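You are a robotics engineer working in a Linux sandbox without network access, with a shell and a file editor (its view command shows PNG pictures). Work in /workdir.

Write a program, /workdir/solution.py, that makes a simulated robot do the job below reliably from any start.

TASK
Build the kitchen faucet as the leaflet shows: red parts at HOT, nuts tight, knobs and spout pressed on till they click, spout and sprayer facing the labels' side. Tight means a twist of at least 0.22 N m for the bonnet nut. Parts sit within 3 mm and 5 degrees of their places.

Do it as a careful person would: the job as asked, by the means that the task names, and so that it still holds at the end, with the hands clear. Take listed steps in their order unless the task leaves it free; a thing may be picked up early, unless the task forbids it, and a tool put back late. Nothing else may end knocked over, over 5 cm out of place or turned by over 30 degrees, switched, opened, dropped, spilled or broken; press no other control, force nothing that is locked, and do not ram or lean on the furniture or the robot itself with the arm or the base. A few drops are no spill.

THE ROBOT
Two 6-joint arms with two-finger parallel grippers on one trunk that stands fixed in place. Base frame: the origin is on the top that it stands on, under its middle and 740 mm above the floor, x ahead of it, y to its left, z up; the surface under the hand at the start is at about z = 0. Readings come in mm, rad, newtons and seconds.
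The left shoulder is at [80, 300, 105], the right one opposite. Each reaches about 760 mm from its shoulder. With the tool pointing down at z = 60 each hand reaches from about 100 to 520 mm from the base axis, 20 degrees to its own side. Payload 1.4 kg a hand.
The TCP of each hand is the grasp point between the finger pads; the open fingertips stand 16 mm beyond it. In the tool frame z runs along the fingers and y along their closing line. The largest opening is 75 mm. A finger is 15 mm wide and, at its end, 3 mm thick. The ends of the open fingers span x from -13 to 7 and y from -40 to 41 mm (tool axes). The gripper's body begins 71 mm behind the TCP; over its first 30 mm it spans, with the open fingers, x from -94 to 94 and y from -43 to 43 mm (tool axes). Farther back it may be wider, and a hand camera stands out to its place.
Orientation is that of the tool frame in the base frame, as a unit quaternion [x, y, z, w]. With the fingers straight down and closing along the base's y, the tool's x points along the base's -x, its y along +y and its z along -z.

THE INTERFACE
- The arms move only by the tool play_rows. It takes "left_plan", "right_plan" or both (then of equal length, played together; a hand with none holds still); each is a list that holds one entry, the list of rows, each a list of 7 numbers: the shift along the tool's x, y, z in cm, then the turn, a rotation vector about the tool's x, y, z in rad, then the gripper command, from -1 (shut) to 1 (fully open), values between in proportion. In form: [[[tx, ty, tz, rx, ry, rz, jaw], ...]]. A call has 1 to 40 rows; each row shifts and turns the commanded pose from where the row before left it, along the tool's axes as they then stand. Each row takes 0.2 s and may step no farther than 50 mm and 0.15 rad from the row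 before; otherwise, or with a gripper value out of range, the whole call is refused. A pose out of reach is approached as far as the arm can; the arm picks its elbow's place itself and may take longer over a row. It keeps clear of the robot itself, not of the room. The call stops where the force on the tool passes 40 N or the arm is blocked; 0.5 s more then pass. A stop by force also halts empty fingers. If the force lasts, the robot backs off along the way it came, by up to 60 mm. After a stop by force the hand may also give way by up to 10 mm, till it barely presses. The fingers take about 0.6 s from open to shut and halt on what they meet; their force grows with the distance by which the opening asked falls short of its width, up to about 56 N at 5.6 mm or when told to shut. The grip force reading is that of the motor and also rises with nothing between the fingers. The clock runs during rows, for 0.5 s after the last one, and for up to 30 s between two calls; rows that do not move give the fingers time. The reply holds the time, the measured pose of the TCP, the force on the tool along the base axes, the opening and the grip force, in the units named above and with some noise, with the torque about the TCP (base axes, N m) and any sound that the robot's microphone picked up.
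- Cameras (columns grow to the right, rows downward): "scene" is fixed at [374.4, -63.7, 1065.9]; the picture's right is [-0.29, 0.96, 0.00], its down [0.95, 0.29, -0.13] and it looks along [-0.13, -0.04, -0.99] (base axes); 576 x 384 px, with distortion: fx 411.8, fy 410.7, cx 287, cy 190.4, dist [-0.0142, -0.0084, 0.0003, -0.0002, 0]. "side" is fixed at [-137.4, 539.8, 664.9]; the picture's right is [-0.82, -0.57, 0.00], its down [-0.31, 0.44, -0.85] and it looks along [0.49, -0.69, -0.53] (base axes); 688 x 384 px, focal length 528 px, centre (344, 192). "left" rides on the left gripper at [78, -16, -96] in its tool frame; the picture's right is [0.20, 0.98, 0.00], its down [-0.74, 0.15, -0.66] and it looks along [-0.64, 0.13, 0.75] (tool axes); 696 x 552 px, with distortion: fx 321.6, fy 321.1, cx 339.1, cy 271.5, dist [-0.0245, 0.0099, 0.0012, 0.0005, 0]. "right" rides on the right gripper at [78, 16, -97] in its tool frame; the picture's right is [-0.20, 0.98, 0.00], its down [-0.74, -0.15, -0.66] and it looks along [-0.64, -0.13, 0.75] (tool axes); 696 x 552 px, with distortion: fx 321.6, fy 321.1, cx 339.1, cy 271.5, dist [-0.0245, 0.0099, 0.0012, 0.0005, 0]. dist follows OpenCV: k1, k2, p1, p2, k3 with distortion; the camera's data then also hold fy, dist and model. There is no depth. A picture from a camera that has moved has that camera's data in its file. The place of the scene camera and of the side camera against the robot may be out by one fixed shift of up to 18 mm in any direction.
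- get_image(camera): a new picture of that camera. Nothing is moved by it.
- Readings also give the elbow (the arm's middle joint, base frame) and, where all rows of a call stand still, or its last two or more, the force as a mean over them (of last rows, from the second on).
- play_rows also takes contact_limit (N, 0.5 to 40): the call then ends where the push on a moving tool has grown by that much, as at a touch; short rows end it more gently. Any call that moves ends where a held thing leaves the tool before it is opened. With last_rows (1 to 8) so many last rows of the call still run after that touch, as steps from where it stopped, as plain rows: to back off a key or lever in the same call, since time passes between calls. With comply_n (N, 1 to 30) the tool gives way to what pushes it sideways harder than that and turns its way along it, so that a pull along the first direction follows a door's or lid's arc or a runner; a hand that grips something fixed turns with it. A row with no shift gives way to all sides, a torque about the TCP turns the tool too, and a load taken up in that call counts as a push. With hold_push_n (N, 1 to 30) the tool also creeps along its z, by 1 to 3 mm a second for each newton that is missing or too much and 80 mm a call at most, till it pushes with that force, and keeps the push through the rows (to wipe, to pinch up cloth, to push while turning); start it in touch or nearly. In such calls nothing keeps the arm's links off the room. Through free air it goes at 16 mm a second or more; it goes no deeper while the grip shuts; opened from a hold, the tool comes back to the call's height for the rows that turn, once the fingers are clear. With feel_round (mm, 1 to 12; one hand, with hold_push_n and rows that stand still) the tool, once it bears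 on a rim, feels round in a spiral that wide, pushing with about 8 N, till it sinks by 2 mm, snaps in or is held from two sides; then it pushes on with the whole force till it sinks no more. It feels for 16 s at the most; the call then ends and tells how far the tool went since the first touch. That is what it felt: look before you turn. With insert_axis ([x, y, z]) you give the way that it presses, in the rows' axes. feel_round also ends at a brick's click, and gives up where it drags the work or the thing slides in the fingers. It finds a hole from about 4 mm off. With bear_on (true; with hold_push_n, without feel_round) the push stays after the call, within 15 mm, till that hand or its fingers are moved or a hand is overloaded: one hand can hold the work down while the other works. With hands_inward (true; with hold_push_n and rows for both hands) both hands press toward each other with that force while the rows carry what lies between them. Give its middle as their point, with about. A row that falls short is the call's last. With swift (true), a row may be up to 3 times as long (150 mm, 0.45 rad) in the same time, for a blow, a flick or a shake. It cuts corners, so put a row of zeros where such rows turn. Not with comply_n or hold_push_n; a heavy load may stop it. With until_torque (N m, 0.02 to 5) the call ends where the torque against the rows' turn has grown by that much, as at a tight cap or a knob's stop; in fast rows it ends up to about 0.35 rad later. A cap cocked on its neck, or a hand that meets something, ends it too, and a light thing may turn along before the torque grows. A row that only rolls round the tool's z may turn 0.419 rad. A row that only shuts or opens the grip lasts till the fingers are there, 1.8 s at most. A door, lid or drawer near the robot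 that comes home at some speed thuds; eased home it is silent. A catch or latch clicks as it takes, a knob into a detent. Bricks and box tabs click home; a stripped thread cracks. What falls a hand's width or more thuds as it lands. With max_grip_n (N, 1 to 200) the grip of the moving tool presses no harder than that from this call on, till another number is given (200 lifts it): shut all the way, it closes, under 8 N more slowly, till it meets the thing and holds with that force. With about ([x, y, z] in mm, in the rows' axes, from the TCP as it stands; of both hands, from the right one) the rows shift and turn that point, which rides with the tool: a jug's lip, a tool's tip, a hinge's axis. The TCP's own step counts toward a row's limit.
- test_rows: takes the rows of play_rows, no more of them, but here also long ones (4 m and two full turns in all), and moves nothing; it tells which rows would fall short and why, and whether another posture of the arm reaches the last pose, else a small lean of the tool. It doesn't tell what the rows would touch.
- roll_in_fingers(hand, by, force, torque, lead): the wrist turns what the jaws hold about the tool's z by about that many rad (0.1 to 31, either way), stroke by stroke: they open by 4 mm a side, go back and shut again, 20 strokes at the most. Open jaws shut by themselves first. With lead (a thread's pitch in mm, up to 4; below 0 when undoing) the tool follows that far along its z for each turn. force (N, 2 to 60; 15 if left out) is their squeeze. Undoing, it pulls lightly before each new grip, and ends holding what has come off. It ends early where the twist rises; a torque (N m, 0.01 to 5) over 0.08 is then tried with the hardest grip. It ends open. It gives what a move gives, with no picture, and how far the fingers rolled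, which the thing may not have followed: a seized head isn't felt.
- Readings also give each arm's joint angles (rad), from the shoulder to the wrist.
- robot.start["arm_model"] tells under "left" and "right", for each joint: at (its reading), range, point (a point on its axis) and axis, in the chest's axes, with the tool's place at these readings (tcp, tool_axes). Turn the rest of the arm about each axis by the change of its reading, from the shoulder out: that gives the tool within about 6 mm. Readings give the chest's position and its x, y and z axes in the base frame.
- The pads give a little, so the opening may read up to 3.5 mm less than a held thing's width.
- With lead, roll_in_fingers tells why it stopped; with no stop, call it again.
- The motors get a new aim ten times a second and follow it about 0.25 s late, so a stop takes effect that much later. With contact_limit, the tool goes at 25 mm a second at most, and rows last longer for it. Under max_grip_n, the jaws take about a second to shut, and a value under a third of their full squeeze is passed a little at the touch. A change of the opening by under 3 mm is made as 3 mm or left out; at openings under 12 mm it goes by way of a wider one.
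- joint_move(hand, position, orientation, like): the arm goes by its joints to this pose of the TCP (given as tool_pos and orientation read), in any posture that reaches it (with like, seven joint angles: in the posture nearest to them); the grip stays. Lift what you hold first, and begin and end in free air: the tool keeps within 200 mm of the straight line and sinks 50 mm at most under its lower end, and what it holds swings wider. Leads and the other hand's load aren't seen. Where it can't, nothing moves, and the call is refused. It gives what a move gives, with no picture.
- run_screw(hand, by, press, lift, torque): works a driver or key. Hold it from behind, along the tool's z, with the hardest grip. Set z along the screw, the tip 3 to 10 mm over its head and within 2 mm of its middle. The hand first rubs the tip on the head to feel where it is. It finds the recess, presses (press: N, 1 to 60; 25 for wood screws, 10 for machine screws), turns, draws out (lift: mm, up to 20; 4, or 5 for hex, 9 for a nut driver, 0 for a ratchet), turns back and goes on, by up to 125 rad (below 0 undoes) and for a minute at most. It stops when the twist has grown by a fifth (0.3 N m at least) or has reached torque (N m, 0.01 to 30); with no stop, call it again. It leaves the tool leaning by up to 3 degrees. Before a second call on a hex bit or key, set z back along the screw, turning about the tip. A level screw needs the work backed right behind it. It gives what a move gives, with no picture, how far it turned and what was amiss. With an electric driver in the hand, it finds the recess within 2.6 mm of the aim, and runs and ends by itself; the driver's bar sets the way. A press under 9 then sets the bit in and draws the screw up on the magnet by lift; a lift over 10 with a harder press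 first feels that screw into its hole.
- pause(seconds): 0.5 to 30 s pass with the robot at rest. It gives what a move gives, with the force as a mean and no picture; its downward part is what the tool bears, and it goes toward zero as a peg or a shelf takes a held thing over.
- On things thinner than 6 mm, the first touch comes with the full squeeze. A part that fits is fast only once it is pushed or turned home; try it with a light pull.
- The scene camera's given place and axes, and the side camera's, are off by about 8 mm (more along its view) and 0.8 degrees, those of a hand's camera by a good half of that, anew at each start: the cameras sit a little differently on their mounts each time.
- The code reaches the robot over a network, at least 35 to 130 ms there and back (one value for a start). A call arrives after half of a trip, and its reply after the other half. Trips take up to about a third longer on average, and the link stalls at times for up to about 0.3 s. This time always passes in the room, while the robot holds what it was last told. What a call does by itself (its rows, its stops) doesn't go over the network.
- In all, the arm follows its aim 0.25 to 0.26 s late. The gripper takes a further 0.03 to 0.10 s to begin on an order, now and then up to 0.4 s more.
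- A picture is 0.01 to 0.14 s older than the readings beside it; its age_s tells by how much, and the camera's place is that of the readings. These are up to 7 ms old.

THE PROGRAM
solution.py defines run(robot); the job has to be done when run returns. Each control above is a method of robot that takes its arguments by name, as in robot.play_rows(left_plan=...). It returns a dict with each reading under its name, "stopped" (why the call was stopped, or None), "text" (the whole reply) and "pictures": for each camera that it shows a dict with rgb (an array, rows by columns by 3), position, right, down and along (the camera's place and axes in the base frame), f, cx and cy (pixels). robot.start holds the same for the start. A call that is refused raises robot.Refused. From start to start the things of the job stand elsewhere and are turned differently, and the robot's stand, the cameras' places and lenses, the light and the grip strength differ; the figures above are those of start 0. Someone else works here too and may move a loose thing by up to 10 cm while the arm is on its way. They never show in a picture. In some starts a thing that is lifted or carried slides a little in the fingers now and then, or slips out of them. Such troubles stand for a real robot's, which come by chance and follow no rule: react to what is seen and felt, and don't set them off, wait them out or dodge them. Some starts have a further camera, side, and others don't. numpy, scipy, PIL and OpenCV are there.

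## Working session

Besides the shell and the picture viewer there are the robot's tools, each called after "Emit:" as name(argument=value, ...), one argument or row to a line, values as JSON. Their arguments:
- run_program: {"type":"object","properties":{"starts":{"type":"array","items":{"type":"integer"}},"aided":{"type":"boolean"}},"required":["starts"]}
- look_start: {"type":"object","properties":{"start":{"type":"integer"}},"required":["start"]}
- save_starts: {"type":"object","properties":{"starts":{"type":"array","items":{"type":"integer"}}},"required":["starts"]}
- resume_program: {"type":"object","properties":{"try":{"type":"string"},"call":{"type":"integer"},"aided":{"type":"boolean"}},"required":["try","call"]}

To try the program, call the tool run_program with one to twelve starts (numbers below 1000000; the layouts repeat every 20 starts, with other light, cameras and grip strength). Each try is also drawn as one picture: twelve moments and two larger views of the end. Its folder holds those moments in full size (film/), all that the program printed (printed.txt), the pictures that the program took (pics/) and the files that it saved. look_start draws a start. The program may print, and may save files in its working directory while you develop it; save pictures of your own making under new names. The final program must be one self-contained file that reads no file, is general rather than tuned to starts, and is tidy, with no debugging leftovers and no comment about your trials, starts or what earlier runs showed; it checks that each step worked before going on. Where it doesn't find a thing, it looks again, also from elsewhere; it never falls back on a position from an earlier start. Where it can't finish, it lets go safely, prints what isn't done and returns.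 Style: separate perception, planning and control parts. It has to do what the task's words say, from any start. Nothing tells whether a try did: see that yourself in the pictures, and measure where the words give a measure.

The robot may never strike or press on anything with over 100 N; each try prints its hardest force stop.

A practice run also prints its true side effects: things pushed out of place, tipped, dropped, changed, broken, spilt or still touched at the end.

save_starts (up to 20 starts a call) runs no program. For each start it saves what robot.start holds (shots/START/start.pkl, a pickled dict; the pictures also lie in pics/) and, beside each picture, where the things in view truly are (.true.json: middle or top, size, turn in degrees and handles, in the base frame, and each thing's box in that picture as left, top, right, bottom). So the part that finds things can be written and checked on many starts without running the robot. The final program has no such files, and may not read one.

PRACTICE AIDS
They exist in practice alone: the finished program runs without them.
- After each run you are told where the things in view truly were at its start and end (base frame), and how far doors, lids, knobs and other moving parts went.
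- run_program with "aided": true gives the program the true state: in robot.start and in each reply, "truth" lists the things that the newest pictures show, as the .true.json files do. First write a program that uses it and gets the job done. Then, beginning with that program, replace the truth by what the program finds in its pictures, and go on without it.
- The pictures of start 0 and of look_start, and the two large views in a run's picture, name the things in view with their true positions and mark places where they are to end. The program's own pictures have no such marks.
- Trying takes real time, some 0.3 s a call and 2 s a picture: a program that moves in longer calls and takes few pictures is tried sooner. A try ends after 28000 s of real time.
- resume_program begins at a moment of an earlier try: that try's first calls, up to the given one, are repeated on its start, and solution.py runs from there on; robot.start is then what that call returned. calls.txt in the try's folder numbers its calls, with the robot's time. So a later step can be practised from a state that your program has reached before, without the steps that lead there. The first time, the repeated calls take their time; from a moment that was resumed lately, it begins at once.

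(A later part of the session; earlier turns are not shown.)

```bash
cd /workdir && ./lg 040_start415 105 256 s | cut -c1-200; ./lg 040_start415 255 345 s | cut -c1-200
```

```text
105 STEP again side sprayer
107 see hol .70 1.2/0.1; spo .82 2.1/0.1; spr .64 2.0/0.4; spr .69 2.0/0.8
112 see hol .67 0.5/0.1; spo .87 0.5/0.1; spr .67 0.4/0.6; spr .68 0.5/0.5
113 felt [0.0 0.4 -0.9] [-0.1 -0.1 0.3] F [1.6, -0.9, 0.3]
113 reached side sprayer right cost 1.1 pitch 10 head -134 lean 10 [-0.6 0.0 99.5] goal None miss [0.0 0.4 -0.9]
114 gap 28.9 50.3
118 see r spr .77 0.6/0.8; spr .76 0.6/1.0; hol .69 0.2/0.1; spo .80 0.9/0.0
118 drawn True holder [-1.0 -0.1 -0.1 -0.0 0.0 -0.1] [-1.7, 0.7, -1.7]
118 !! again side sprayer: the side sprayer can't be set down as it is held
121 see r spr .73 0.5/0.2; spr .76 0.8/0.4; hol .81 2.1/0.3; spo .74 2.1/0.3; pla .72 2.3/0.1
123 felt [0.4 0.4 2.4] [0.4 -0.2 -0.3] F [2.1, 1.0, 1.5]
123 down side sprayer [400.0 -300.0 0.0] tilt 0 is 0 pitch 10
127 see hol .87 0.4/0.2; spo .74 0.8/0.2; pla .67 0.6/0.2; spr .69 0.9/0.8; spr .69 1.0/0.9
130 see hol .87 1.2/0.1; spo .90 0.7/0.3; pla .75 0.4/0.1; spr .70 0.2/0.3; spr .71 0.2/0.8
133 see hol .89 0.4/0.1; spo .89 0.4/0.0; pla .72 0.6/0.2; spr .67 0.4/0.2; spr .71 0.4/0.4
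135 felt [0.3 -0.1 -0.2] [0.1 -0.1 0.0] F [0.9, -0.4, 1.1]
135 reached side sprayer right cost 0.4 pitch 30 head -1 lean 30 [-1.8 0.0 99.6] goal None miss [0.3 -0.1 -0.2]
136 gap 29.2 49.7
140 see r spr .71 0.8/0.5; spr .73 1.2/0.5; hol .83 0.5/0.2; spo .89 0.4/0.2; pla .76 0.7/0.2
140 drawn True holder [-0.2 -0.3 -0.0 -0.0 0.1 -0.1] [-1.2, 0.7, -2.6]
140 !! again side sprayer: the side sprayer can't be set down as it is held
143 see r spr .73 0.1/0.1; spr .77 0.5/0.3; hol .82 0.3/0.1; spo .88 0.3/0.2; pla .76 0.2/0.1
146 felt [1.3 0.7 2.2] [-0.1 -0.4 0.2] F [-0.1, 1.9, 1.7]
146 down side sprayer [400.0 -300.0 0.0] tilt 0 is 0 pitch 30
150 see hol .89 0.7/0.1; spo .89 0.6/0.2; pla .71 0.9/0.2; spr .72 2.8/0.4; spr .73 2.7/0.5
153 see hol .86 0.5/0.1; spo .78 0.5/0.3; pla .73 1.3/0.3; spr .70 0.6/0.1; spr .70 0.6/0.2
158 see hol .86 0.6/0.1; spo .80 0.4/0.1; pla .69 0.5/0.1; spr .69 0.3/0.3; spr .70 0.3/0.5
159 felt [0.3 0.6 0.5] [-0.0 -0.1 -0.1] F [1.7, 0.3, 1.2]
159 reached side sprayer right cost 1.2 pitch 10 head -0 lean 10 [-0.6 0.0 99.5] goal None miss [0.3 0.6 0.5]
160 gap 29.0 50.1
164 see r spr .78 1.0/0.6; spr .79 1.2/0.7; hol .82 0.5/0.2; spo .80 0.3/0.1; pla .71 0.6/0.1
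164 drawn True holder [-0.3 -0.2 -0.0 -0.0 0.0 -0.1] [-1.1, 0.5, -1.1]
164 !! again side sprayer: the side sprayer can't be set down as it is held
167 see r spr .74 0.1/0.0; spr .75 0.2/0.1; hol .82 0.3/0.1; spo .77 0.2/0.1; pla .72 0.2/0.0
169 felt [0.7 1.1 2.2] [-0.1 -0.3 0.0] F [1.4, -0.1, 2.5]
169 down side sprayer [400.0 -300.0 0.0] tilt 0 is 0 pitch 10
173 see hol .85 0.9/0.2; spo .77 0.6/0.0; pla .69 0.5/0.0; spr .68 1.7/0.3; spr .67 1.7/0.5
176 see spo .85 0.4/0.1; spr .75 0.1/0.1; spr .76 0.2/0.3
179 see spo .90 0.2/0.1; spr .70 0.3/0.1; spr .72 0.7/0.3
181 felt [0.5 0.7 0.1] [-0.1 -0.0 0.1] F [0.7, 0.0, 1.0]
181 reached side sprayer right cost 1.5 pitch 46 head 0 lean 46 [-2.7 0.0 98.2] goal None miss [0.5 0.7 0.1]
182 gap 29.6 50.2
186 see r spr .72 2.0/1.2; spr .78 2.1/1.1; spo .87 0.9/0.4
186 drawn True holder [-0.1 -0.6 -0.0 -0.0 0.0 -0.1] [0.6, -0.4, -2.0]
186 !! again side sprayer: the side sprayer can't be set down as it is held
189 see r spr .78 0.1/0.1; spr .75 0.1/0.3; spo .87 0.5/0.3
191 >> row 1 (right): the held thing left the tool
191 !! again side sprayer: row 1 (right): the held thing left the tool
228 find side sprayer 0.53 [389.3 -317.7 14.2] tilt 80 15s
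231 see hol .91 1.4/0.1; spo .76 1.0/0.1
231 find side sprayer 0.55 [389.3 -319.1 13.8] tilt 80 19s
233 see bod .81 0.9/0.1; spo .64 0.4/0.2
233 find side sprayer 0.56 [388.6 -318.5 14.1] tilt 80 22s
233 plan side sprayer -> body right 9.0 1s
233 tight r [18, 17, -4] spout@8
235 see hol .89 0.6/0.2; spo .81 0.6/0.2; pla .68 0.4/0.1; spr .62 0.5/0.4; spr .63 0.5/0.7
235 plan side sprayer -> body right 8.9 1s
238 see hol .86 0.5/0.2; spo .78 0.4/0.0; spr .53 0.3/0.1; spr .50 2.6/0.2
241 felt [-0.2 -0.1 0.6] [-0.1 -0.3 -0.1] F [0.6, -0.3, 1.0]
241 reached side sprayer right cost 8.9 pitch 32 head 11 lean -48 [7.2 0.0 55.0] goal None miss [-0.2 -0.1 0.6]
242 gap 26.4 50.3
244 see r spr .52 0.8/0.7; spr .50 0.7/0.4; spr .49 0.7/0.3; hol .79 0.9/0.2; spo .79 0.8/0.1; pla .64 0.6/0.1
246 see r spr .52 0.2/0.2; spr .55 3.7/2.1; spr .51 0.4/0.5; bod .83 2.1/0.3; nut .88 0.4/0.0; car .79 0.6/0.4
249 felt [1.8 -0.3 3.0] [0.1 -1.1 -0.0] F [-0.5, -0.1, 2.8]
249 down side sprayer [200.0 -140.0 0.0] tilt 0 is 1 pitch 48
253 see bod .80 0.4/0.1; nut .90 0.1/0.0; car .79 0.4/0.0; spr .52 3.6/0.4; spr .52 3.8/0.5
255 STEP seat deck plate
255 plan deck plate -> body right 7.3 0s
255 plan deck plate -> table right 8.3 1s
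255 plan deck plate -> body right 7.3 0s
255 STEP seat deck plate
255 plan deck plate -> body right 7.3 0s
255 plan deck plate -> table right 8.3 1s
255 plan deck plate -> body right 7.3 0s
257 see bod .83 0.4/0.1; pla .93 0.4/0.2; pla .93 0.4/0.3
257 plan deck plate -> body right 7.2 0s
260 see bod .79 0.6/0.1; pla .93 0.6/0.2; pla .93 0.7/0.2
262 felt [0.2 0.4 1.7] [0.0 -0.1 0.2] F [-0.2, 1.2, 1.6]
262 reached deck plate right cost 7.2 pitch 10 head 90 lean 10 [-0.0 -1.2 21.5] goal None miss [0.2 0.4 1.7]
263 gap 53.4 49.8
265 see r pla .58 4.4/2.3; pla .89 10.3/0.5; bod .80 0.4/0.1
266 >> row 2 (right): touch
267 >> row 2 (right): touch
267 felt [-0.0 0.2 10.0] [-0.0 -0.0 -0.0] F [0.2, 0.2, 0.1]
272 see bod .79 0.2/0.0; pla .94 0.2/0.2; pla .94 0.2/0.2
273 !! seat deck plate: the deck plate is stuck, or slid in the fingers
310 plan deck plate -> body left 8.0 0s
310 plan deck plate -> table left 9.0 1s
310 plan deck plate -> body left 8.0 0s
314 see bod .77 2.6/0.1; pla .76 2.1/0.3; pla .78 2.2/0.4
314 plan deck plate -> body left 7.7 0s
320 see bod .55 0.3/0.1; pla .75 0.4/0.1; pla .74 1.0/0.2
322 felt [-1.4 0.9 -4.2] [0.5 0.4 -0.1] F [-0.3, 0.3, -1.1]
322 reached deck plate left cost 7.7 pitch 20 head -89 lean 20 [0.0 27.3 26.8] goal None miss [-1.4 0.9 -4.2]
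323 gap 53.5 49.8
323 way_out [10.0 0.0 0.0]
327 see l pla .69 1.0/1.0; pla .69 1.2/1.0; bod .55 0.9/0.1
329 see l pla .68 0.3/0.2; pla .67 0.4/0.2; spr .72 1.4/0.6
333 see l pla .73 0.3/0.3; pla .72 0.4/0.4; nut .77 0.5/0.0; spr .72 0.5/0.1
336 see l pla .74 0.0/0.0; pla .74 0.0/0.0; nut .77 0.4/0.0; spr .72 0.2/0.1
337 felt [-0.3 -0.0 2.3] [-0.3 0.0 -0.0] F [3.0, -2.2, 1.2]
338 see l pla .77 0.2/0.1; pla .74 0.4/0.5; bod .51 2.6/0.4; nut .73 1.5/0.0; spr .70 1.5/0.2
338 entered deck plate [0.8 -0.8 1.9] -> [0.6 -0.1 2.2]
338 down deck plate [325.8 -93.3 44.7] tilt 0 is 0 pitch 20
342 see bod .60 1.6/0.3; nut .73 0.3/0.0; spr .70 0.4/0.2; pla .80 1.4/0.1; pla .80 1.6/0.2
343 left deck plate [0.2 1.3 0.1 0.0]
343 STEP seat red cartridge
```

```bash
cd /workdir && ./lg 040_start414 600 680 | cut -c1-200; ./lg 040_start415 434 500 | cut -c1-200; ls runs/040_start414 | grep -v jpg | head -20
```

```text
600 left bonnet nut [0.2 -0.5 0.3 0.0]
600 STEP tighten bonnet nut
609 felt [0.3 -0.0 -1.5] [0.1 -0.2 0.1] F [0.3, 0.3, 0.9]
609 reached bonnet nut right cost 1.6 pitch 0 head 120 lean -0 [0.0 0.0 18.7] goal -3.6651914291880923 miss [0.3 -0.0 -1.5]
610 gap 34.2 22.2
611 stroke 34 rows -> True turned 150.2 F [2.2, 0.5, 1.6] T [-0.06, -0.06, 0.06] gap 33.3
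615 gap 33.6 23.4
616 stroke 34 rows -> True turned 150.6 F [3.5, 1.6, 0.6] T [-0.12, 0.0, 0.04] gap 33.6
620 gap 33.6 24.1
621 stroke 34 rows -> True turned 150.7 F [1.4, 0.9, 1.6] T [-0.12, -0.08, 0.07] gap 33.6
625 gap 33.6 23.1
626 stroke 34 rows -> True turned 150.2 F [3.3, 1.7, 2.0] T [-0.03, 0.2, 0.05] gap 33.6
630 gap 33.6 23.1
631 stroke 34 rows -> True turned 150.7 F [1.3, 2.0, 0.5] T [0.02, -0.31, 0.07] gap 33.6
635 gap 33.6 23.8
636 >> row 7 (right): the torque grew by the amount asked
636 stroke 34 rows -> False turned -35.2 F [1.2, 1.5, 1.5] T [-0.1, -0.14, -0.04] gap 33.6
641 gap 33.3 59.0
642 >> row 9 (right): the torque grew by the amount asked
642 stroke 36 rows -> False turned -9.5 F [-0.8, -0.1, 0.5] T [0.0, -0.09, 0.0] gap 33.1
651 left bonnet nut [0.1 -0.2 0.2 0.0]
651 STEP twist bonnet nut
658 felt [-0.1 -0.0 -1.5] [0.0 0.0 -0.0] F [-0.1, -0.1, 0.0]
658 reached bonnet nut right cost 1.4 pitch 10 head 30 lean 10 [-1.8 -1.0 19.5] goal -1.0471975511965976 miss [-0.1 -0.0 -1.5]
659 gap 33.9 59.2
677 left bonnet nut [0.2 -0.2 0.2 0.0]
434 left bonnet nut [0.2 -0.3 0.0 0.0]
434 STEP tighten bonnet nut
440 felt [0.6 0.7 0.7] [0.4 -0.1 -0.2] F [1.1, -0.5, 1.4]
440 reached bonnet nut right cost 1.5 pitch 10 head 120 lean 10 [1.0 -1.8 19.5] goal -3.6651914291880923 miss [0.6 0.7 0.7]
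441 gap 34.2 23.9
442 stroke 34 rows -> True turned 150.4 F [0.7, 0.6, -0.5] T [-0.06, 0.03, 0.07] gap 34.1
446 gap 34.2 23.8
447 stroke 34 rows -> True turned 150.4 F [0.3, 0.6, 0.2] T [-0.06, 0.04, 0.06] gap 34.2
451 gap 34.2 20.8
452 stroke 34 rows -> True turned 150.2 F [-0.6, 0.0, 1.3] T [-0.06, 0.06, 0.07] gap 34.2
456 gap 34.2 23.5
457 stroke 34 rows -> True turned 150.5 F [-0.8, 0.8, -0.9] T [-0.07, -0.12, 0.07] gap 34.2
461 gap 34.2 24.4
462 stroke 34 rows -> True turned 150.2 F [-0.4, -0.2, 0.1] T [0.04, -0.17, 0.08] gap 34.2
466 gap 34.1 24.1
467 >> row 6 (right): the torque grew by the amount asked
467 stroke 34 rows -> False turned -26.9 F [0.8, -0.2, -0.5] T [0.01, 0.21, -0.01] gap 34.0
472 gap 33.8 50.4
473 >> row 4 (right): the torque grew by the amount asked
473 stroke 36 rows -> False turned -3.0 F [0.7, 1.0, -0.9] T [-0.02, 0.01, 0.05] gap 33.8
482 left bonnet nut [0.1 0.1 0.1 0.0]
482 STEP twist bonnet nut
488 felt [0.1 -1.0 -0.5] [-0.2 -0.0 -0.1] F [0.1, 0.7, 0.6]
488 reached bonnet nut right cost 1.4 pitch 10 head 120 lean 10 [1.0 -1.8 19.5] goal -1.0471975511965976 miss [0.1 -1.0 -0.5]
489 gap 33.8 50.4
calls.txt
film
film.png
lag.pkl
log.txt
pics
printed.txt
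solution.py
```

```bash
cd /workdir && cat src/34_world.py
```

```text
# ======================================================================================
# Perception: where the hands, the cameras and the things truly are
# ======================================================================================

def doubt(across, up, lean, yaw):
    """The spreads of a pose: sideways and upward in mm, lean and yaw in degrees."""
    return np.array([across, across, up, lean * DEG, lean * DEG, yaw * DEG])


def read_joints(reply, hand):
    """The joint readings, with the left arm's mirrored back, and refined by the finer reading of the tool's place."""
    joints = np.array(reply[hand + "_joint angles"], float)[[0, 1, 3, 4, 5, 6]]
    if hand == "left":
        joints = joints * [-1, 1, 1, 1, -1, -1] + [0, 0, 0, 0, np.pi, 0]
    places = tool_pose(hand, joints + np.vstack([np.zeros(6), 1e-4 * np.eye(6)]))[:, :3, 3]
    slopes = (places[1:] - places[0]) / 1e-4
    return joints + slopes @ np.linalg.solve(slopes.T @ slopes + 1e4 * np.eye(3), reply[hand + "_tool_pos"] - places[0])


class Posture:
    """One or many sets of an arm's joint readings."""

    def __init__(self, hand, joints):
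        self.hand, self.joints, self.levers = hand, joints, levers(hand, joints)


class Thing:
    """A rigid thing. Its anchor is its pose on its parent: the base (None), a hand, or another thing."""
    SIZE_DOUBT = 0.001

    def __init__(self, name, shape, symmetry=2 * np.pi):
        self.name, self.shape, self.symmetry, self.parent, self.anchor = name, shape, symmetry, None, None
        self.spots = {colour: scattered(shape.skin(3.0, colour), 150) for colour in shape.colours if colour != "chrome"}
        self.points = scattered(shape.skin(3.0), int(min(40 + shape.radius, 200)))

    def period(self, rest):
        """The turn on the table after which it looks the same in a rest; 0 if it is round."""
        return self.symmetry if rest in (UPRIGHT, UPSIDE_DOWN) else 2 * np.pi

    def lies_alike(self, a, b):
        """Whether it fills the same space, the same way up, at two poses."""
        return a[:3, 2] @ b[:3, 2] > 0.95 and self.shape.distance(carry(inverse(a) @ b, self.points)).max() < 7


Fit = namedtuple("Fit", "support likeness share")


class World:
    """The best knowledge of every pose, with the errors of the arms' readings and of the cameras' places."""
    OFFSETS, SAG = np.array([0.6, 0.7, 1.1, 1.8, 1.5, 3.0]) * DEG, np.array([0, 1, 1, 1, 1, 0]) * 0.5 * DEG
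    PLAY = np.array([0.14, 0.06, 0.06, 0.09, 0.1, 0.1]) * DEG
    TINT_BINS = np.arange(0.04, 0.3, 0.01), np.arange(0.14, 0.38, 0.01)

    def __init__(self, start):
        self.belief, self.things, self.clutter = Belief(), [], None
        self.postures, self.gaps, self.looked_from, self.stated, self.table_tints = {}, {}, {}, {}, {}
        self.read(start)
        for hand in HANDS:
            self.belief.restart((hand, "joints"), np.r_[self.OFFSETS, self.SAG / 2 + 1e-6], np.r_[np.zeros(6), self.SAG])
            self.belief.restart((hand, "base"), doubt(15, 8, 0.35, 0.01), [0, 0, 0, 0, -0.75 * DEG, 0])
            self.belief.restart((hand, "play"), self.PLAY)
            self.belief.restart((hand, "camera"), doubt(5, 5, 0.35, 0.35))
            self.stated[hand] = inverse(tool_pose(hand, self.joints(hand))) @ stated_pose(start["pictures"][hand])
            self.looked_from[hand], self.table_tints[hand] = self.postures[hand], 0
        for hand in HANDS:
            self.belief.learn(lambda x: self.frame(hand, x)[:3, 3], start[hand + "_tool_pos"], 2.0)

    def read(self, reply):
        for hand in HANDS:
            self.postures[hand], self.gaps[hand] = Posture(hand, read_joints(reply, hand)), reply[hand + "_finger_gap"]

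    def joints(self, hand):
        return self.postures[hand].joints

    def group(self, key, unknowns=None):
        return (self.belief.mean if unknowns is None else unknowns)[self.belief.slots[key]]

    def play_kept(self, posture):
        """The share of each joint's play, as last seen, that still holds in this posture."""
        moved = posture.joints - self.looked_from[posture.hand].joints
        return np.exp(-(moved / 0.005) ** 2 - np.linalg.norm(moved, axis=-1, keepdims=True) / 0.4)

    def joint_errors(self, posture, unknowns=None):
        errors, play = self.group((posture.hand, "joints"), unknowns), self.group((posture.hand, "play"), unknowns)
        return errors[:6] + errors[6:] * posture.levers + self.play_kept(posture) * play

    def footing(self, hand, unknowns=None):
        """How the whole arm is displaced from where its readings have it."""
        return nudged(pose(SHOULDER[hand]), self.group((hand, "base"), unknowns)) @ pose(-SHOULDER[hand])

    def tool(self, posture, unknowns=None):
        """The tool's true pose at one or many sets of readings."""
        joints = posture.joints + self.joint_errors(posture, unknowns)
        return self.footing(posture.hand, unknowns) @ tool_pose(posture.hand, joints)

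    def readings_for(self, hand, tool):
        """The joint readings at one or many true poses of the tool."""
        joints = joints_for(hand, inverse(self.footing(hand)) @ tool)
        return joints - self.joint_errors(Posture(hand, joints - self.joint_errors(Posture(hand, joints))))

    def frame(self, of, unknowns=None):
        """The true pose of a hand's tool or of a thing."""
        if of in HANDS:
            return self.tool(self.postures[of], unknowns)
        return np.eye(4) if of is None else self.frame(of.parent, unknowns) @ self.seat(of, unknowns)

    def seat(self, thing, unknowns=None):
        """The thing's pose on its parent. In a hand it turns about the fingers, elsewhere about its own origin."""
        change = self.group(thing, unknowns)
        return nudge(change) @ thing.anchor if thing.parent in HANDS else nudged(thing.anchor, change)

    def mount(self, hand, unknowns=None):
        return nudged(CAMERA_MOUNT[hand], self.group((hand, "camera"), unknowns))

    def camera(self, posture, unknowns=None):
        return self.tool(posture, unknowns) @ self.mount(posture.hand, unknowns)

    def middle(self, thing):
        return carry(self.frame(thing), thing.shape.middle)

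    def keys(self, of):
        if of in HANDS:
            return [(of, "base"), (of, "joints"), (of, "play")]
        return [of] + self.keys(of.parent) if of else []

    def put(self, thing, frame, spread, parent=None):
        """Starts afresh with a thing at a pose on a parent."""
        thing.parent, thing.anchor = parent, frame
        self.belief.restart(thing, spread)
        self.belief.restart((thing, "size"), [thing.SIZE_DOUBT])
        if thing not in self.things:
            self.things.append(thing)

    def state(self):
        return self.belief.mean.copy(), self.belief.covariance.copy(), dict(self.looked_from)

    def restore(self, state):
        self.belief.mean, self.belief.covariance = (np.pad(part, (0, len(self.belief.mean) - len(part))) for part in state[:2])
        self.looked_from = dict(state[2])

    def forget(self, thing):
        self.things = [other for other in self.things if thing not in self.keys(other)]

    def held_by(self, hand):
        return next((thing for thing in self.things if thing.parent == hand), None)

    def view(self, hand, picture):
        """Makes a view of a new picture, with the robot's own gripper masked and its colours sorted."""
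        self.postures[hand] = Posture(hand, joints_for(hand, stated_pose(picture) @ inverse(self.stated[hand])))
        view = View(picture, self.postures[hand], self.camera(self.postures[hand]))
        for piece in gripper_pieces(hand, self.gaps[hand]):
            view.cover(view.clear, carry(self.frame(hand), piece), 3)
        for other in HANDS:
            centres, radii = link_balls(other, self.joints(other))
            if other != hand:
                centres, radii = arm_balls(other, self.joints(other), self.frame(other), self.gaps[other])
            for centre, radius in zip(centres[radii > 10], radii[radii > 10]):
                view.cover(view.clear, centre + (radius + 10) * BALL, 1)
        tint = tints(view.rgb)
        maps = colour_maps(tint - self.table_tint(view, tint).astype(np.float32), ramp(view.rgb.max(2), 235, 250))
        view.colours = {colour: (255 * likeness + 0.5).astype(np.uint8) for colour, likeness in maps.items()}
        return view

    def table_tint(self, view, tint):
        """The commonest wood-like tint on the table, over all of this camera's pictures."""
        local = carry(inverse(view.camera), lattice([np.arange(40.0, 560, 8), np.arange(-600.0, 400, 8), [0.0]]))
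        pixels = view.pixels(local[local[:, 2] > 50])
        found = sample(tint, pixels[view.shows(pixels)])
        counts = np.histogram2d(found[:, 0], found[:, 1], self.TINT_BINS)[0]
        self.table_tints[view.posture.hand] += ndimage.gaussian_filter(counts, 1.5)
        peak = np.unravel_index(self.table_tints[view.posture.hand].argmax(), counts.shape)
        hue = np.array([bins[k] + 0.005 for bins, k in zip(self.TINT_BINS, peak)])
        wood = found[np.linalg.norm(found[:, :2] - hue, axis=1) < 0.05]
        return np.r_[hue, np.median(wood[:, 2]) if len(wood) > 40 else np.median(tint[..., 2]) + 0.2]

    def unexplained(self, view, colours=None):
        """A mask of the view's pixels that show neither the robot nor a known thing, or none of these colours on it."""
        mask = view.clear.copy()
        for shape, frame in [(STAND, np.eye(4))] + [(thing.shape, self.frame(thing)) for thing in self.things]:
            for colour, piece in shape.pieces:
                if colours is None or colour in colours:
                    view.cover(mask, carry(frame, piece), 2)
        return mask

    def attend(self, view):
        """Turns to a view: the joints' play there is only partly what it was in the view before."""
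        hand = view.posture.hand
        if self.looked_from[hand] is not view.posture:
            kept = self.play_kept(view.posture)
            self.belief.loosen((hand, "play"), self.PLAY * np.sqrt(1.02 - kept ** 2), kept)
            self.belief.loosen((hand, "joints"), np.r_[self.OFFSETS, self.SAG] * 0.01)
            self.looked_from[hand] = view.posture

    def visible(self, view, thing, points, unknowns):
        """Which of the thing's points nothing else hides."""
        camera = self.camera(view.posture, unknowns)
        places = carry(self.frame(thing, unknowns), points)
        local = carry(inverse(camera), places)
        keep = (local[:, 2] > 20) & view.shows(view.pixels(local))
        for other in self.things:
            if other is not thing and keep.any():
                inward = inverse(self.frame(other, unknowns))
                keep[keep] = ~other.shape.hides(carry(inward, places[keep]), carry(inward, camera[:3, 3]), 0.8)
        return keep

    def sight(self, view, thing):
        """The share of a thing that a view should show."""
        return self.visible(view, thing, thing.points[:30], self.belief.mean).mean()

    def outline(self, view, thing, unknowns):
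        """The edges that a thing should show. It may look a little larger or smaller than it is, as if nearer or farther."""
        def to_camera(x):
            frame = inverse(self.camera(view.posture, x)) @ self.frame(thing, x)
            return pose(self.group((thing, "size"), x) * carry(frame, thing.shape.middle)) @ frame

        hand, eye = view.posture.hand, inverse(to_camera(unknowns))[:3, 3]
        spacing = max(1.2, 3 * np.linalg.norm(eye - thing.shape.middle) / view.focal[0])
        points, directions = thing.shape.edges(eye, spacing)
        keep = self.visible(view, thing, points, unknowns)
        if keep.sum() < 12:
            return None
        keys = {(hand, "camera"), (thing, "size")} | set(self.keys(hand)) ^ set(self.keys(thing))
        return Outline(view, points[keep], directions[keep], to_camera, unknowns, self.belief.columns(keys), keep.mean())

    def spots(self, view, thing, unknowns):
        """Points of each colour that show on the thing."""
        eye, found = carry(inverse(self.frame(thing, unknowns)), self.camera(view.posture, unknowns)[:3, 3]), {}
        for colour, points in thing.spots.items():
            points = points[thing.shape.distance(points + 3 * unit(eye - points)) > 1.2]
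            points = points[~thing.shape.hides(points, eye)]
            points = points[self.visible(view, thing, points, unknowns)]
            if len(points) > 3:
                found[colour] = points[::-(-len(points) // 40)]
        return found

    def best_fit(self, outline, spots, tries):
        """Searches the outline's range of doubt and fits it at the likeliest places; gives the best unknowns."""
        fits = [self.belief.fit([outline], (4, 2.5), guess)[0] for guess in self.belief.guesses(outline, spots, tries)]
        fits.append(self.belief.fit([outline], (2,))[0])
        return max(fits, key=lambda x: outline.support(x) + 0.5 * overall(outline.likeness(x, spots)))

    def measure(self, view, thing, least=0.45, tries=3):
        """Fits a thing to a view, and learns from that if at least so much of its outline is there."""
        self.attend(view)
        outline = self.outline(view, thing, self.belief.mean)
        if outline is None:
            return Fit(0.0, {}, 0.0)
        spots = self.spots(view, thing, self.belief.mean)
        unknowns = self.best_fit(outline, spots, tries)
        outline = self.outline(view, thing, unknowns) or outline
        unknowns, covariance = self.belief.fit([outline], (3, 2), unknowns)
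        fit = Fit(outline.support(unknowns), outline.likeness(unknowns, spots), outline.share)
        if fit.support >= least:
            self.belief.mean, self.belief.covariance = unknowns, covariance
        return fit

    def follow(self, view, thing, spreads):
        """Measures a thing with more and more doubt added, and keeps the best fit. Tells whether that is a fair one."""
        before, best, state = self.state(), 0.0, None
        for number, spread in enumerate(spreads):
            if number < 2 or best < 0.6:
                self.restore(before)
                self.belief.loosen(thing, spread)
                fit = self.measure(view, thing, 0.0, 4)
                support = fit.support - number * max(0.05, 0.03 / (fit.share + 0.01))
                if support > best:
                    best, state = support, self.state()
        self.restore(state if best > 0.4 else before)
        return best > 0.4

    def better_yaw(self, view, thing):
        """Tries all yaws of a thing whose yaw shows only in small features. Tells whether another one was taken."""
        anchor, yaws, merits = thing.anchor, np.arange(0, thing.symmetry, 6 * DEG), []
        for yaw in yaws:
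            thing.anchor = anchor @ spin(z=yaw)
            outline = self.outline(view, thing, self.belief.mean)
            merits.append(outline.boldness(self.belief.mean) if outline else 0.0)
        better = max(merits) > merits[0] + 3
        thing.anchor = anchor @ spin(z=yaws[np.argmax(merits)]) if better else anchor
        self.last_merits = merits  # DEV
        return better

    def measure_mount(self, hand, pictures):
        """Finds the camera's place on the tool from the open fingers; a mean of pictures blurs their background."""
        blend = dict(pictures[0], rgb=np.mean([picture["rgb"] for picture in pictures], 0))
        outline = Outline(View(blend, None, np.eye(4)), *finger_edges(hand, FULL_GAP),
                          lambda x: inverse(self.mount(hand, x)), self.belief.mean,
                          self.belief.columns([(hand, "camera")]))
        self.belief.mean, self.belief.covariance = self.belief.fit([outline], (2, 2), self.best_fit(outline, {}, 6))
        return outline.support(self.belief.mean)
```

```bash
cd /workdir && cat src/36_find.py
```

```text
# ======================================================================================
# Perception: finding things on the table
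# ======================================================================================

@functools.cache
def probes_of(shape, rest):
    """For a shape that lies in a given way: points of each colour seen from above, of the air and table beside it."""
    rest = resting(shape, rest)
    skin = carry(rest, shape.skin(4.0))
    spacing, low, high = np.clip(shape.radius / 30, 1.0, 3.0), skin.min(0), skin.max(0)
    axes = [np.arange(a - 1, b + 1, spacing) for a, b in zip(low, high)]
    grid = lattice(axes).reshape(-1, len(axes[2]), 3)
    depths = np.array([shape.distance(carry(inverse(rest), grid), 1.0, colour) for colour in shape.colours])
    tops = np.max((depths < 0) * np.arange(1, len(axes[2]) + 1), 2)
    on_top = (tops == tops.max(0)) & (tops > 0)
    probes = {}
    for colour, depth, columns in zip(shape.colours, depths, on_top):
        if columns.sum() > 0.1 * on_top.sum():
            deep = grid[columns][depth[columns] < 0.6 * max(depth[columns].min(), -5)]
            probes[colour] = scattered(deep[::1 + len(deep) // 2000], 20)
    ground = lattice([np.arange(a - 12, b + 12, 3.0) for a, b in zip(low[:2], high[:2])] + [[0.0]])
    room, nearest = cKDTree(skin[:, :2]).query(ground[:, :2])
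    beside = (room > 6) & (room < 10)
    air = scattered(np.c_[ground[beside, :2], skin[nearest[beside], 2]], 24)
    return {**probes, "not " + shape.colours[on_top.sum(1).argmax()]: air, "table": scattered(ground[beside], 24)}


class TopMap:
    """The colours of some views, laid onto level planes over the table. Known things are left out."""
    CELL, CORNER, COUNTS, BORDER = 4.0, np.array([-40.0, -740.0]), (200, 330), 64
    PLACES = (lattice([np.arange(n) for n in COUNTS]) * CELL + CORNER).reshape(*COUNTS, 2)

    def __init__(self, world, views, left_out=None):
        self.views, self.pixels, self.layers = views, {}, {}
        for view in views:
            view.camera = world.camera(view.posture)
        self.masks = [world.unexplained(view, left_out) for view in views]

    def samples(self, colour, height):
        """For each view the likeness to a colour at a plane's cells, and which of them it shows."""
        if height not in self.pixels:
            places = np.dstack([self.PLACES, np.full(self.COUNTS, height)]).astype(np.float32)
            self.pixels = {kept: self.pixels[kept] for kept in list(self.pixels)[-3:]}
            self.pixels[height] = [view.project(places).astype(np.float16) for view in self.views]
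        return [(sample(view.colours[colour], pixels) / np.float32(255), sample(mask, pixels) > 0)
                for view, mask, pixels in zip(self.views, self.masks, self.pixels[height])]

    def layer(self, colour, height):
        key = colour, 12.0 * round(height / 12)
        if key not in self.layers:
            total, count = 0.03, 0.2
            for likeness, shown in self.samples(colour.split()[-1], key[1]):
                total, count = total + shown * (1 - likeness if " " in colour else likeness), count + shown
            self.layers[key] = np.pad((total / count).astype(np.float32), self.BORDER)
        return self.layers[key]

    def agreement(self, probes, rotation):
        """For each cell, how well the colours fit a thing that stands there with this rotation."""
        total = np.zeros(self.COUNTS, np.float32)
        for colour, points in probes.items():
            points, share = points @ rotation.T, np.zeros(self.COUNTS, np.float32)
            for (i, j), height in zip(np.round(points[:, :2] / self.CELL).astype(int) + self.BORDER, points[:, 2]):
                share += self.layer(colour, height)[i:i + self.COUNTS[0], j:j + self.COUNTS[1]]
            total += np.log(share / len(points) + (0.3 if colour == "table" else 0.03))
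        return np.exp(total / len(probes))

    def candidates(self, thing, rest, allowed, count):
        """The likeliest poses of a thing that lies on the table in a given way."""
        probes = probes_of(thing.shape, rest)
        reach = max(np.linalg.norm(points[:, :2], axis=1).max() for points in probes.values())
        yaws = np.arange(0, thing.period(rest) or DEG, np.clip(10 / reach, 4 * DEG, 30 * DEG))
        merits = np.array([self.agreement(probes, turn((0, 0, yaw))) for yaw in yaws]) * allowed
        best, found = merits.max(0), []
        for _ in range(count):
            cell = np.unravel_index(best.argmax(), best.shape)
            frame = shift(*self.PLACES[cell]) @ spin(z=yaws[merits[(slice(None), *cell)].argmax()])
            found.append(frame @ resting(thing.shape, rest))
            best[np.linalg.norm(self.PLACES - self.PLACES[cell], axis=2) < max(24, 0.3 * reach)] = 0
        return found


class Tumble:
    """Seeks a thing that may lean on others in any way: among random poses, of which the best are shaken again and again."""
    GREYS, LEVELS = (None, "chrome", "white", "black"), np.arange(0, 200, 12.0)

    def __init__(self, world, views, thing):
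        self.thing, self.random, shape = thing, np.random.default_rng(0), thing.shape
        grid, skin = lattice([np.arange(a - 9, b + 9, 2.0) for a, b in zip(*shape.box)]), shape.skin(3.0)
        depths = {colour: shape.distance(grid, 12.0, colour) for colour in shape.colours}
        self.cores = {colour: scattered(grid[depth < 0.6 * max(depth.min(), -9)], 16)
                      for colour, depth in depths.items() if depth.min() < 0.4 * np.min(list(depths.values()))}
        self.main = min(depths, key=lambda colour: depths[colour].sum())
        self.air = scattered(grid[np.abs(shape.distance(grid) - 8) < 1], 50)
        self.outward = unit(self.air - skin[cKDTree(skin).query(self.air)[1]])
        self.cells = lattice([TopMap.PLACES[:, 0, 0], TopMap.PLACES[0, :, 1], self.LEVELS]).astype(np.float32)
        free = np.ones(len(self.cells), bool)
        for other in world.things:
            free &= other.shape.distance(carry(inverse(world.frame(other)), self.cells), 3) > 1
        self.volumes, inner = {}, slice(TopMap.BORDER, -TopMap.BORDER)
        for colour in self.cores:
            top = TopMap(world, views, self.GREYS if colour in self.GREYS else (None, colour))
            volume = np.dstack([top.layer(colour, level)[inner, inner] for level in self.LEVELS])
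            self.volumes[colour] = volume * free.reshape(volume.shape)

    def likeness(self, colour, places):
        index = (places - self.cells[0]) / [TopMap.CELL, TopMap.CELL, self.LEVELS[1]]
        return ndimage.map_coordinates(self.volumes[colour], np.moveaxis(index, -1, 0), order=0)

    def merits(self, frames):
        beside = (1 - (frames[:, 2, :3] @ self.outward.T) ** 2) ** 2 + 1e-6
        total = np.log(np.average(1.1 - self.likeness(self.main, carry(frames, self.air)), 1, beside))
        for colour, points in self.cores.items():
            total += (1 + (colour == self.main)) * np.log(self.likeness(colour, carry(frames, points)).mean(1) + 0.05)
        return total - 10 * (frames[:, 2, 2] < np.cos(self.thing.most_tilt))

    def turned(self, rotations, points, places=None):
        """Poses that turn each about one of the points, and take that to a place."""
        pivots, rotations = self.random.choice(points, len(rotations)), rotations.as_matrix()
        return pose_array((pivots if places is None else places) - np.einsum("nij,nj->ni", rotations, pivots), rotations)

    def candidates(self, allowed, count):
        shape, random, cores, frames = self.thing.shape, self.random, np.vstack(list(self.cores.values())), []
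        for colour, points in self.cores.items():
            odds = (self.volumes[colour] * allowed[..., None]).ravel() ** 4
            places = random.choice(self.cells, 30000, p=odds / odds.sum())
            frames.append(self.turned(Rotation.random(len(places), random), points, places))
        frames = np.vstack(frames)
        marks = scattered(cores, 3) if self.thing.symmetry else shape.middle + 15 * np.array([-UP, UP])
        for size in np.geomspace(20, 3, 9):
            frames = frames[np.argsort(-self.merits(frames))]
            first = np.unique(np.round(carry(frames, marks) / 24), axis=0, return_index=True)[1]
            best = frames[np.sort(first)[:int(100 * size)]]
            turns = Rotation.from_rotvec(random.normal(0, size / (shape.radius + 20), (16 * len(best), 3)))
            shaken = np.repeat(best, 16, 0) @ self.turned(turns, cores)
            shaken[:, :3, 3] += random.normal(0, size / 4, (len(shaken), 3))
            frames = np.vstack([best, shaken])
        places = carry(frames, marks).reshape(len(frames), -1)
        return frames[spread_out(places, self.merits(frames), max(12, shape.radius / 4), count)]


class Clutter:
    """Whatever else is in the way: the space that views show, but never as bare table or as a known thing."""
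    LAYER = 12.0
    HEIGHTS = np.arange(LAYER / 2, 330, LAYER)

    def __init__(self, top, world):
        filled = []
        for height in self.HEIGHTS:
            likeness, shown = (np.array(part) for part in zip(*top.samples("bare", height)))
            filled.append(np.any(shown & (likeness < 0.3), 0) & ~np.any(shown & (likeness > 0.7), 0))
        filled = ndimage.grey_closing(ndimage.grey_opening(np.dstack(filled), (3, 3, 1)), (5, 5, 1))
        cells = np.argwhere(filled)
        places = np.c_[TopMap.PLACES[cells[:, 0], cells[:, 1]], self.HEIGHTS[cells[:, 2]]]
        for shape, frame in [(STAND, np.eye(4))] + [(thing.shape, world.frame(thing)) for thing in world.things]:
            filled[tuple(cells[shape.distance(carry(inverse(frame), places), 10) < 10].T)] = False
        filled[..., 2:] = np.logical_and.accumulate(filled[..., 2:], 2)
        inside = ndimage.distance_transform_edt(ndimage.binary_fill_holes(filled[..., 2]), TopMap.CELL)
        likely = filled & (self.HEIGHTS < 70 + 1.4 * np.maximum(inside[..., None] - 45, 0))
        self.fields = [self.field(part) for part in (filled, likely)]

    def field(self, filled):
        """Each cell's distance from the filled ones."""
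        level = [cv2.distanceTransform(np.uint8(~layer), cv2.DIST_L2, cv2.DIST_MASK_PRECISE) for layer in np.moveaxis(filled, 2, 0)]
        level = (TopMap.CELL * np.minimum(np.dstack(level), 200)) ** 2
        return np.sqrt(np.dstack([np.min(level + np.float32(self.HEIGHTS - height) ** 2, 2) for height in self.HEIGHTS]))

    def distances(self, points):
        """The distances from all that may be filled, and from what likely is: wide things alone are taken as tall."""
        index = (points - np.r_[TopMap.CORNER, self.HEIGHTS[0]]) / [TopMap.CELL, TopMap.CELL, self.LAYER]
        return [ndimage.map_coordinates(field, np.moveaxis(index, -1, 0), order=1, mode="nearest") - TopMap.CELL / 2
                for field in self.fields]


class Trial:
    """A guess at a thing's pose, and what has come of fitting it to views."""

    def __init__(self, world, thing, frame, spread, parent, views):
        self.world, self.thing, self.frame, self.spread, self.parent, self.fits = world, thing, frame, spread, parent, []
        world.put(thing, frame, spread, parent)
        worth = [world.sight(view, thing) ** 2 / np.linalg.norm(view.camera[:3, 3] - world.middle(thing)) for view in views]
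        self.views = [views[k] for k in np.argsort(worth)[::-1] if worth[k] > 0]
        self.state = world.state()

    def adopt(self):
        self.world.put(self.thing, self.frame, self.spread, self.parent)
        self.world.restore(self.state)

    def advance(self):
        if len(self.fits) < len(self.views):
            self.adopt()
            self.fits.append(self.world.measure(self.views[len(self.fits)], self.thing, 0.4, 2))
            self.state = self.world.state()

    def merit(self):
        """Edges count in all views; each colour in its best one, since glare washes them out."""
        support, share, likeness = *np.reshape([(fit.support, fit.share) for fit in self.fits], (-1, 2)).T, {}
        for fit in self.fits:
            for colour, value in fit.likeness.items():
                likeness[colour] = max(value, likeness.get(colour, 0.0))
        seen = ramp(share.max(initial=0), 0, 0.5)
        return (share ** 2 @ support + 0.04) / (share @ share + 0.2) * np.sqrt(seen * overall(likeness))


Guesses = namedtuple("Guesses", "frames spread odds", defaults=(1.0,))


def locate(world, thing, groups, views, least, parent=None):
    """Puts a thing at the guess that fits the views best; each group drops its worse ones view by view. Gives the merit."""
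    before, merit, best = world.state(), 0.0, None
    for frames, spread, odds in groups:
        trials = [Trial(world, thing, frame, spread, parent, views) for frame in frames]
        for keep in (len(trials), len(trials) // 4 + 5, 3, 2):
            trials = trials[:keep]
            for trial in trials:
                trial.advance()
            trials.sort(key=Trial.merit, reverse=True)
        if trials and odds * trials[0].merit() > max(merit, least):
            merit, best = odds * trials[0].merit(), trials[0]
        world.restore(before)
    world.forget(thing)
    if best:
        best.adopt()
    return merit


class Finder:
    """Finds the kit's things in the views of a survey. A part in doubt may have fallen since it was last seen."""
    LEAST = 0.33

    def __init__(self, world, kit):
        self.world, self.kit, self.last, self.doubted = world, kit, {}, set()
        reach = np.min([np.linalg.norm(TopMap.PLACES - SHOULDER[hand][:2], axis=2) for hand in HANDS], 0)
        self.allowed = (reach < 680) & (TopMap.PLACES[..., 0] > -10)

    def holes(self):
        """The poses of a thing that stands in a free hole of the holder."""
        if self.kit.holder not in self.world.things:
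            return []
        taken = [self.world.frame(thing)[:2, 3] for thing in self.world.things if thing is not self.kit.holder and thing.parent is None]
        frames = [self.world.frame(self.kit.holder) @ shift(y=y, z=HOLDER_FLOOR) for y in (-HOLDER_HOLE, HOLDER_HOLE)]
        return [frame for frame in frames if all(np.linalg.norm(frame[:2, 3] - place) > 25 for place in taken)]

    def find_body(self, views):
        """Until the body has been seen, the two arms' views don't agree: each arm tries by itself."""
        world, body, before, found = self.world, self.kit.body, self.world.state(), []
        for hand in HANDS:
            own = [view for view in views if view.posture.hand == hand]
            frames = TopMap(world, own).candidates(body, UPRIGHT, self.allowed, 3)
            frames += [frame @ shift(y=2 * BODY.middle[1]) @ spin(z=np.pi) for frame in frames]
            if merit := locate(world, body, [Guesses(frames, doubt(15, 0.05, 0.05, 4))], own, self.LEAST):
                found.append((merit, world.frame(body)))
            world.restore(before)
            world.forget(body)
        if found:
            world.put(body, max(found, key=lambda pair: pair[0])[1], doubt(8, 0.05, 0.05, 2))

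    def calibrate(self, views):
        """Fits the body in one arm's views, beginning with each of the best, and keeps what suits them all most."""
        world, body, before, results = self.world, self.kit.body, self.world.state(), []
        views = sorted((view for view in views if world.sight(view, body) > 0.3), key=lambda view: -world.sight(view, body))
        for first in range(min(len(views), 3)):
            world.restore(before)
            fits = [world.measure(view, body, 0.52, 6) for view in views[first:] + views[:first]]
            results.append((sum(fit.support * fit.share for fit in fits), world.state()))
        world.restore(max(results, key=lambda pair: pair[0], default=(0, before))[1])

    def standing(self, thing, top):
        """Guesses at a thing that stands upright: where its colours show, or in the holder."""
        kit = self.kit
        count = 0 if thing is kit.spout else 14 if thing in (kit.plate, kit.ring) else 5
        frames = top.candidates(thing, UPRIGHT, self.allowed, count)
        if thing not in (kit.spout, kit.sprayer):
            return Guesses(frames, doubt(6, 0.05, 0.05, 30 if thing in kit.cartridges else 5))
        frames = [frame @ spin(z=yaw) for frame in frames + self.holes() for yaw in YAWS[::6]]
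        return Guesses(frames, doubt(4, 1, 1.2, 8) if thing is kit.spout else doubt(5, 0.5, 0.05, 25), self.odds(thing))

    def odds(self, thing):
        """The spout's chrome shows weak edges; less will do while it is known to stand in the holder."""
        return 1.4 if thing is self.kit.spout and thing not in self.doubted else 1.0

    def fallen(self, part, top):
        """Guesses at a part that has fallen: in each of its rests, as it last was, and leaning anyhow."""
        near = self.allowed * np.exp(-np.sum((TopMap.PLACES - self.last[part][:2, 3]) ** 2, 2) / 450 ** 2)
        groups = [Guesses(top.candidates(part, rest, near, 6), doubt(6, 0.3, 0.5, 12)) for rest in part.rests]
        frames = [self.last[part], *Tumble(self.world, top.views, part).candidates(near, 30)]
        return groups + [Guesses(frames, doubt(5, 6, 7, 7), 0.85)]

    def find(self, thing, views):
        self.world.forget(thing)
        top = TopMap(self.world, views)
        groups = [self.standing(thing, top)] + (self.fallen(thing, top) if thing in self.doubted else [])
        return locate(self.world, thing, groups, views, self.LEAST)

    def lose(self, thing):
        """Forgets a thing's pose but for where to look for it."""
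        if thing in self.world.things:
            self.last[thing] = self.world.frame(thing)
            self.world.forget(thing)

    def take_stock(self, views):
        """Finds the body, once, and anew all that lies loose: first where it was, then elsewhere."""
        world, kit = self.world, self.kit
        order = [*kit.knobs, *kit.nuts, kit.holder, kit.spout, kit.plate, *kit.cartridges, kit.sprayer, kit.ring]
        for thing in order:
            if thing.parent is None or thing in self.doubted:
                self.lose(thing)
        if kit.body not in world.things:
            self.find_body(views)
        for hand in HANDS if kit.body in world.things else ():
            self.calibrate([view for view in views if view.posture.hand == hand])
        for thing in order:
            if thing not in world.things and thing in self.last and thing not in self.doubted:
                guess = Guesses([self.last[thing]], doubt(4, 0.3, 0.3, 5), self.odds(thing))
                if not locate(world, thing, [guess], views, self.LEAST) and thing in kit.parts:
                    self.doubted.add(thing)
        for thing in order:
            if thing not in world.things:
                self.find(thing, views)
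        if all(nut in world.things and nut.parent is None for nut in kit.nuts):
            seats = sorted((nut.seat for nut in kit.nuts), key=lambda seat: seat[1, 3])
            for nut, seat in zip(sorted(kit.nuts, key=lambda nut: world.frame(nut)[1, 3]), seats):
                nut.seat = seat
        self.map_clutter(views)

    def map_clutter(self, views):
        self.world.clutter = Clutter(TopMap(self.world, views), self.world)
```

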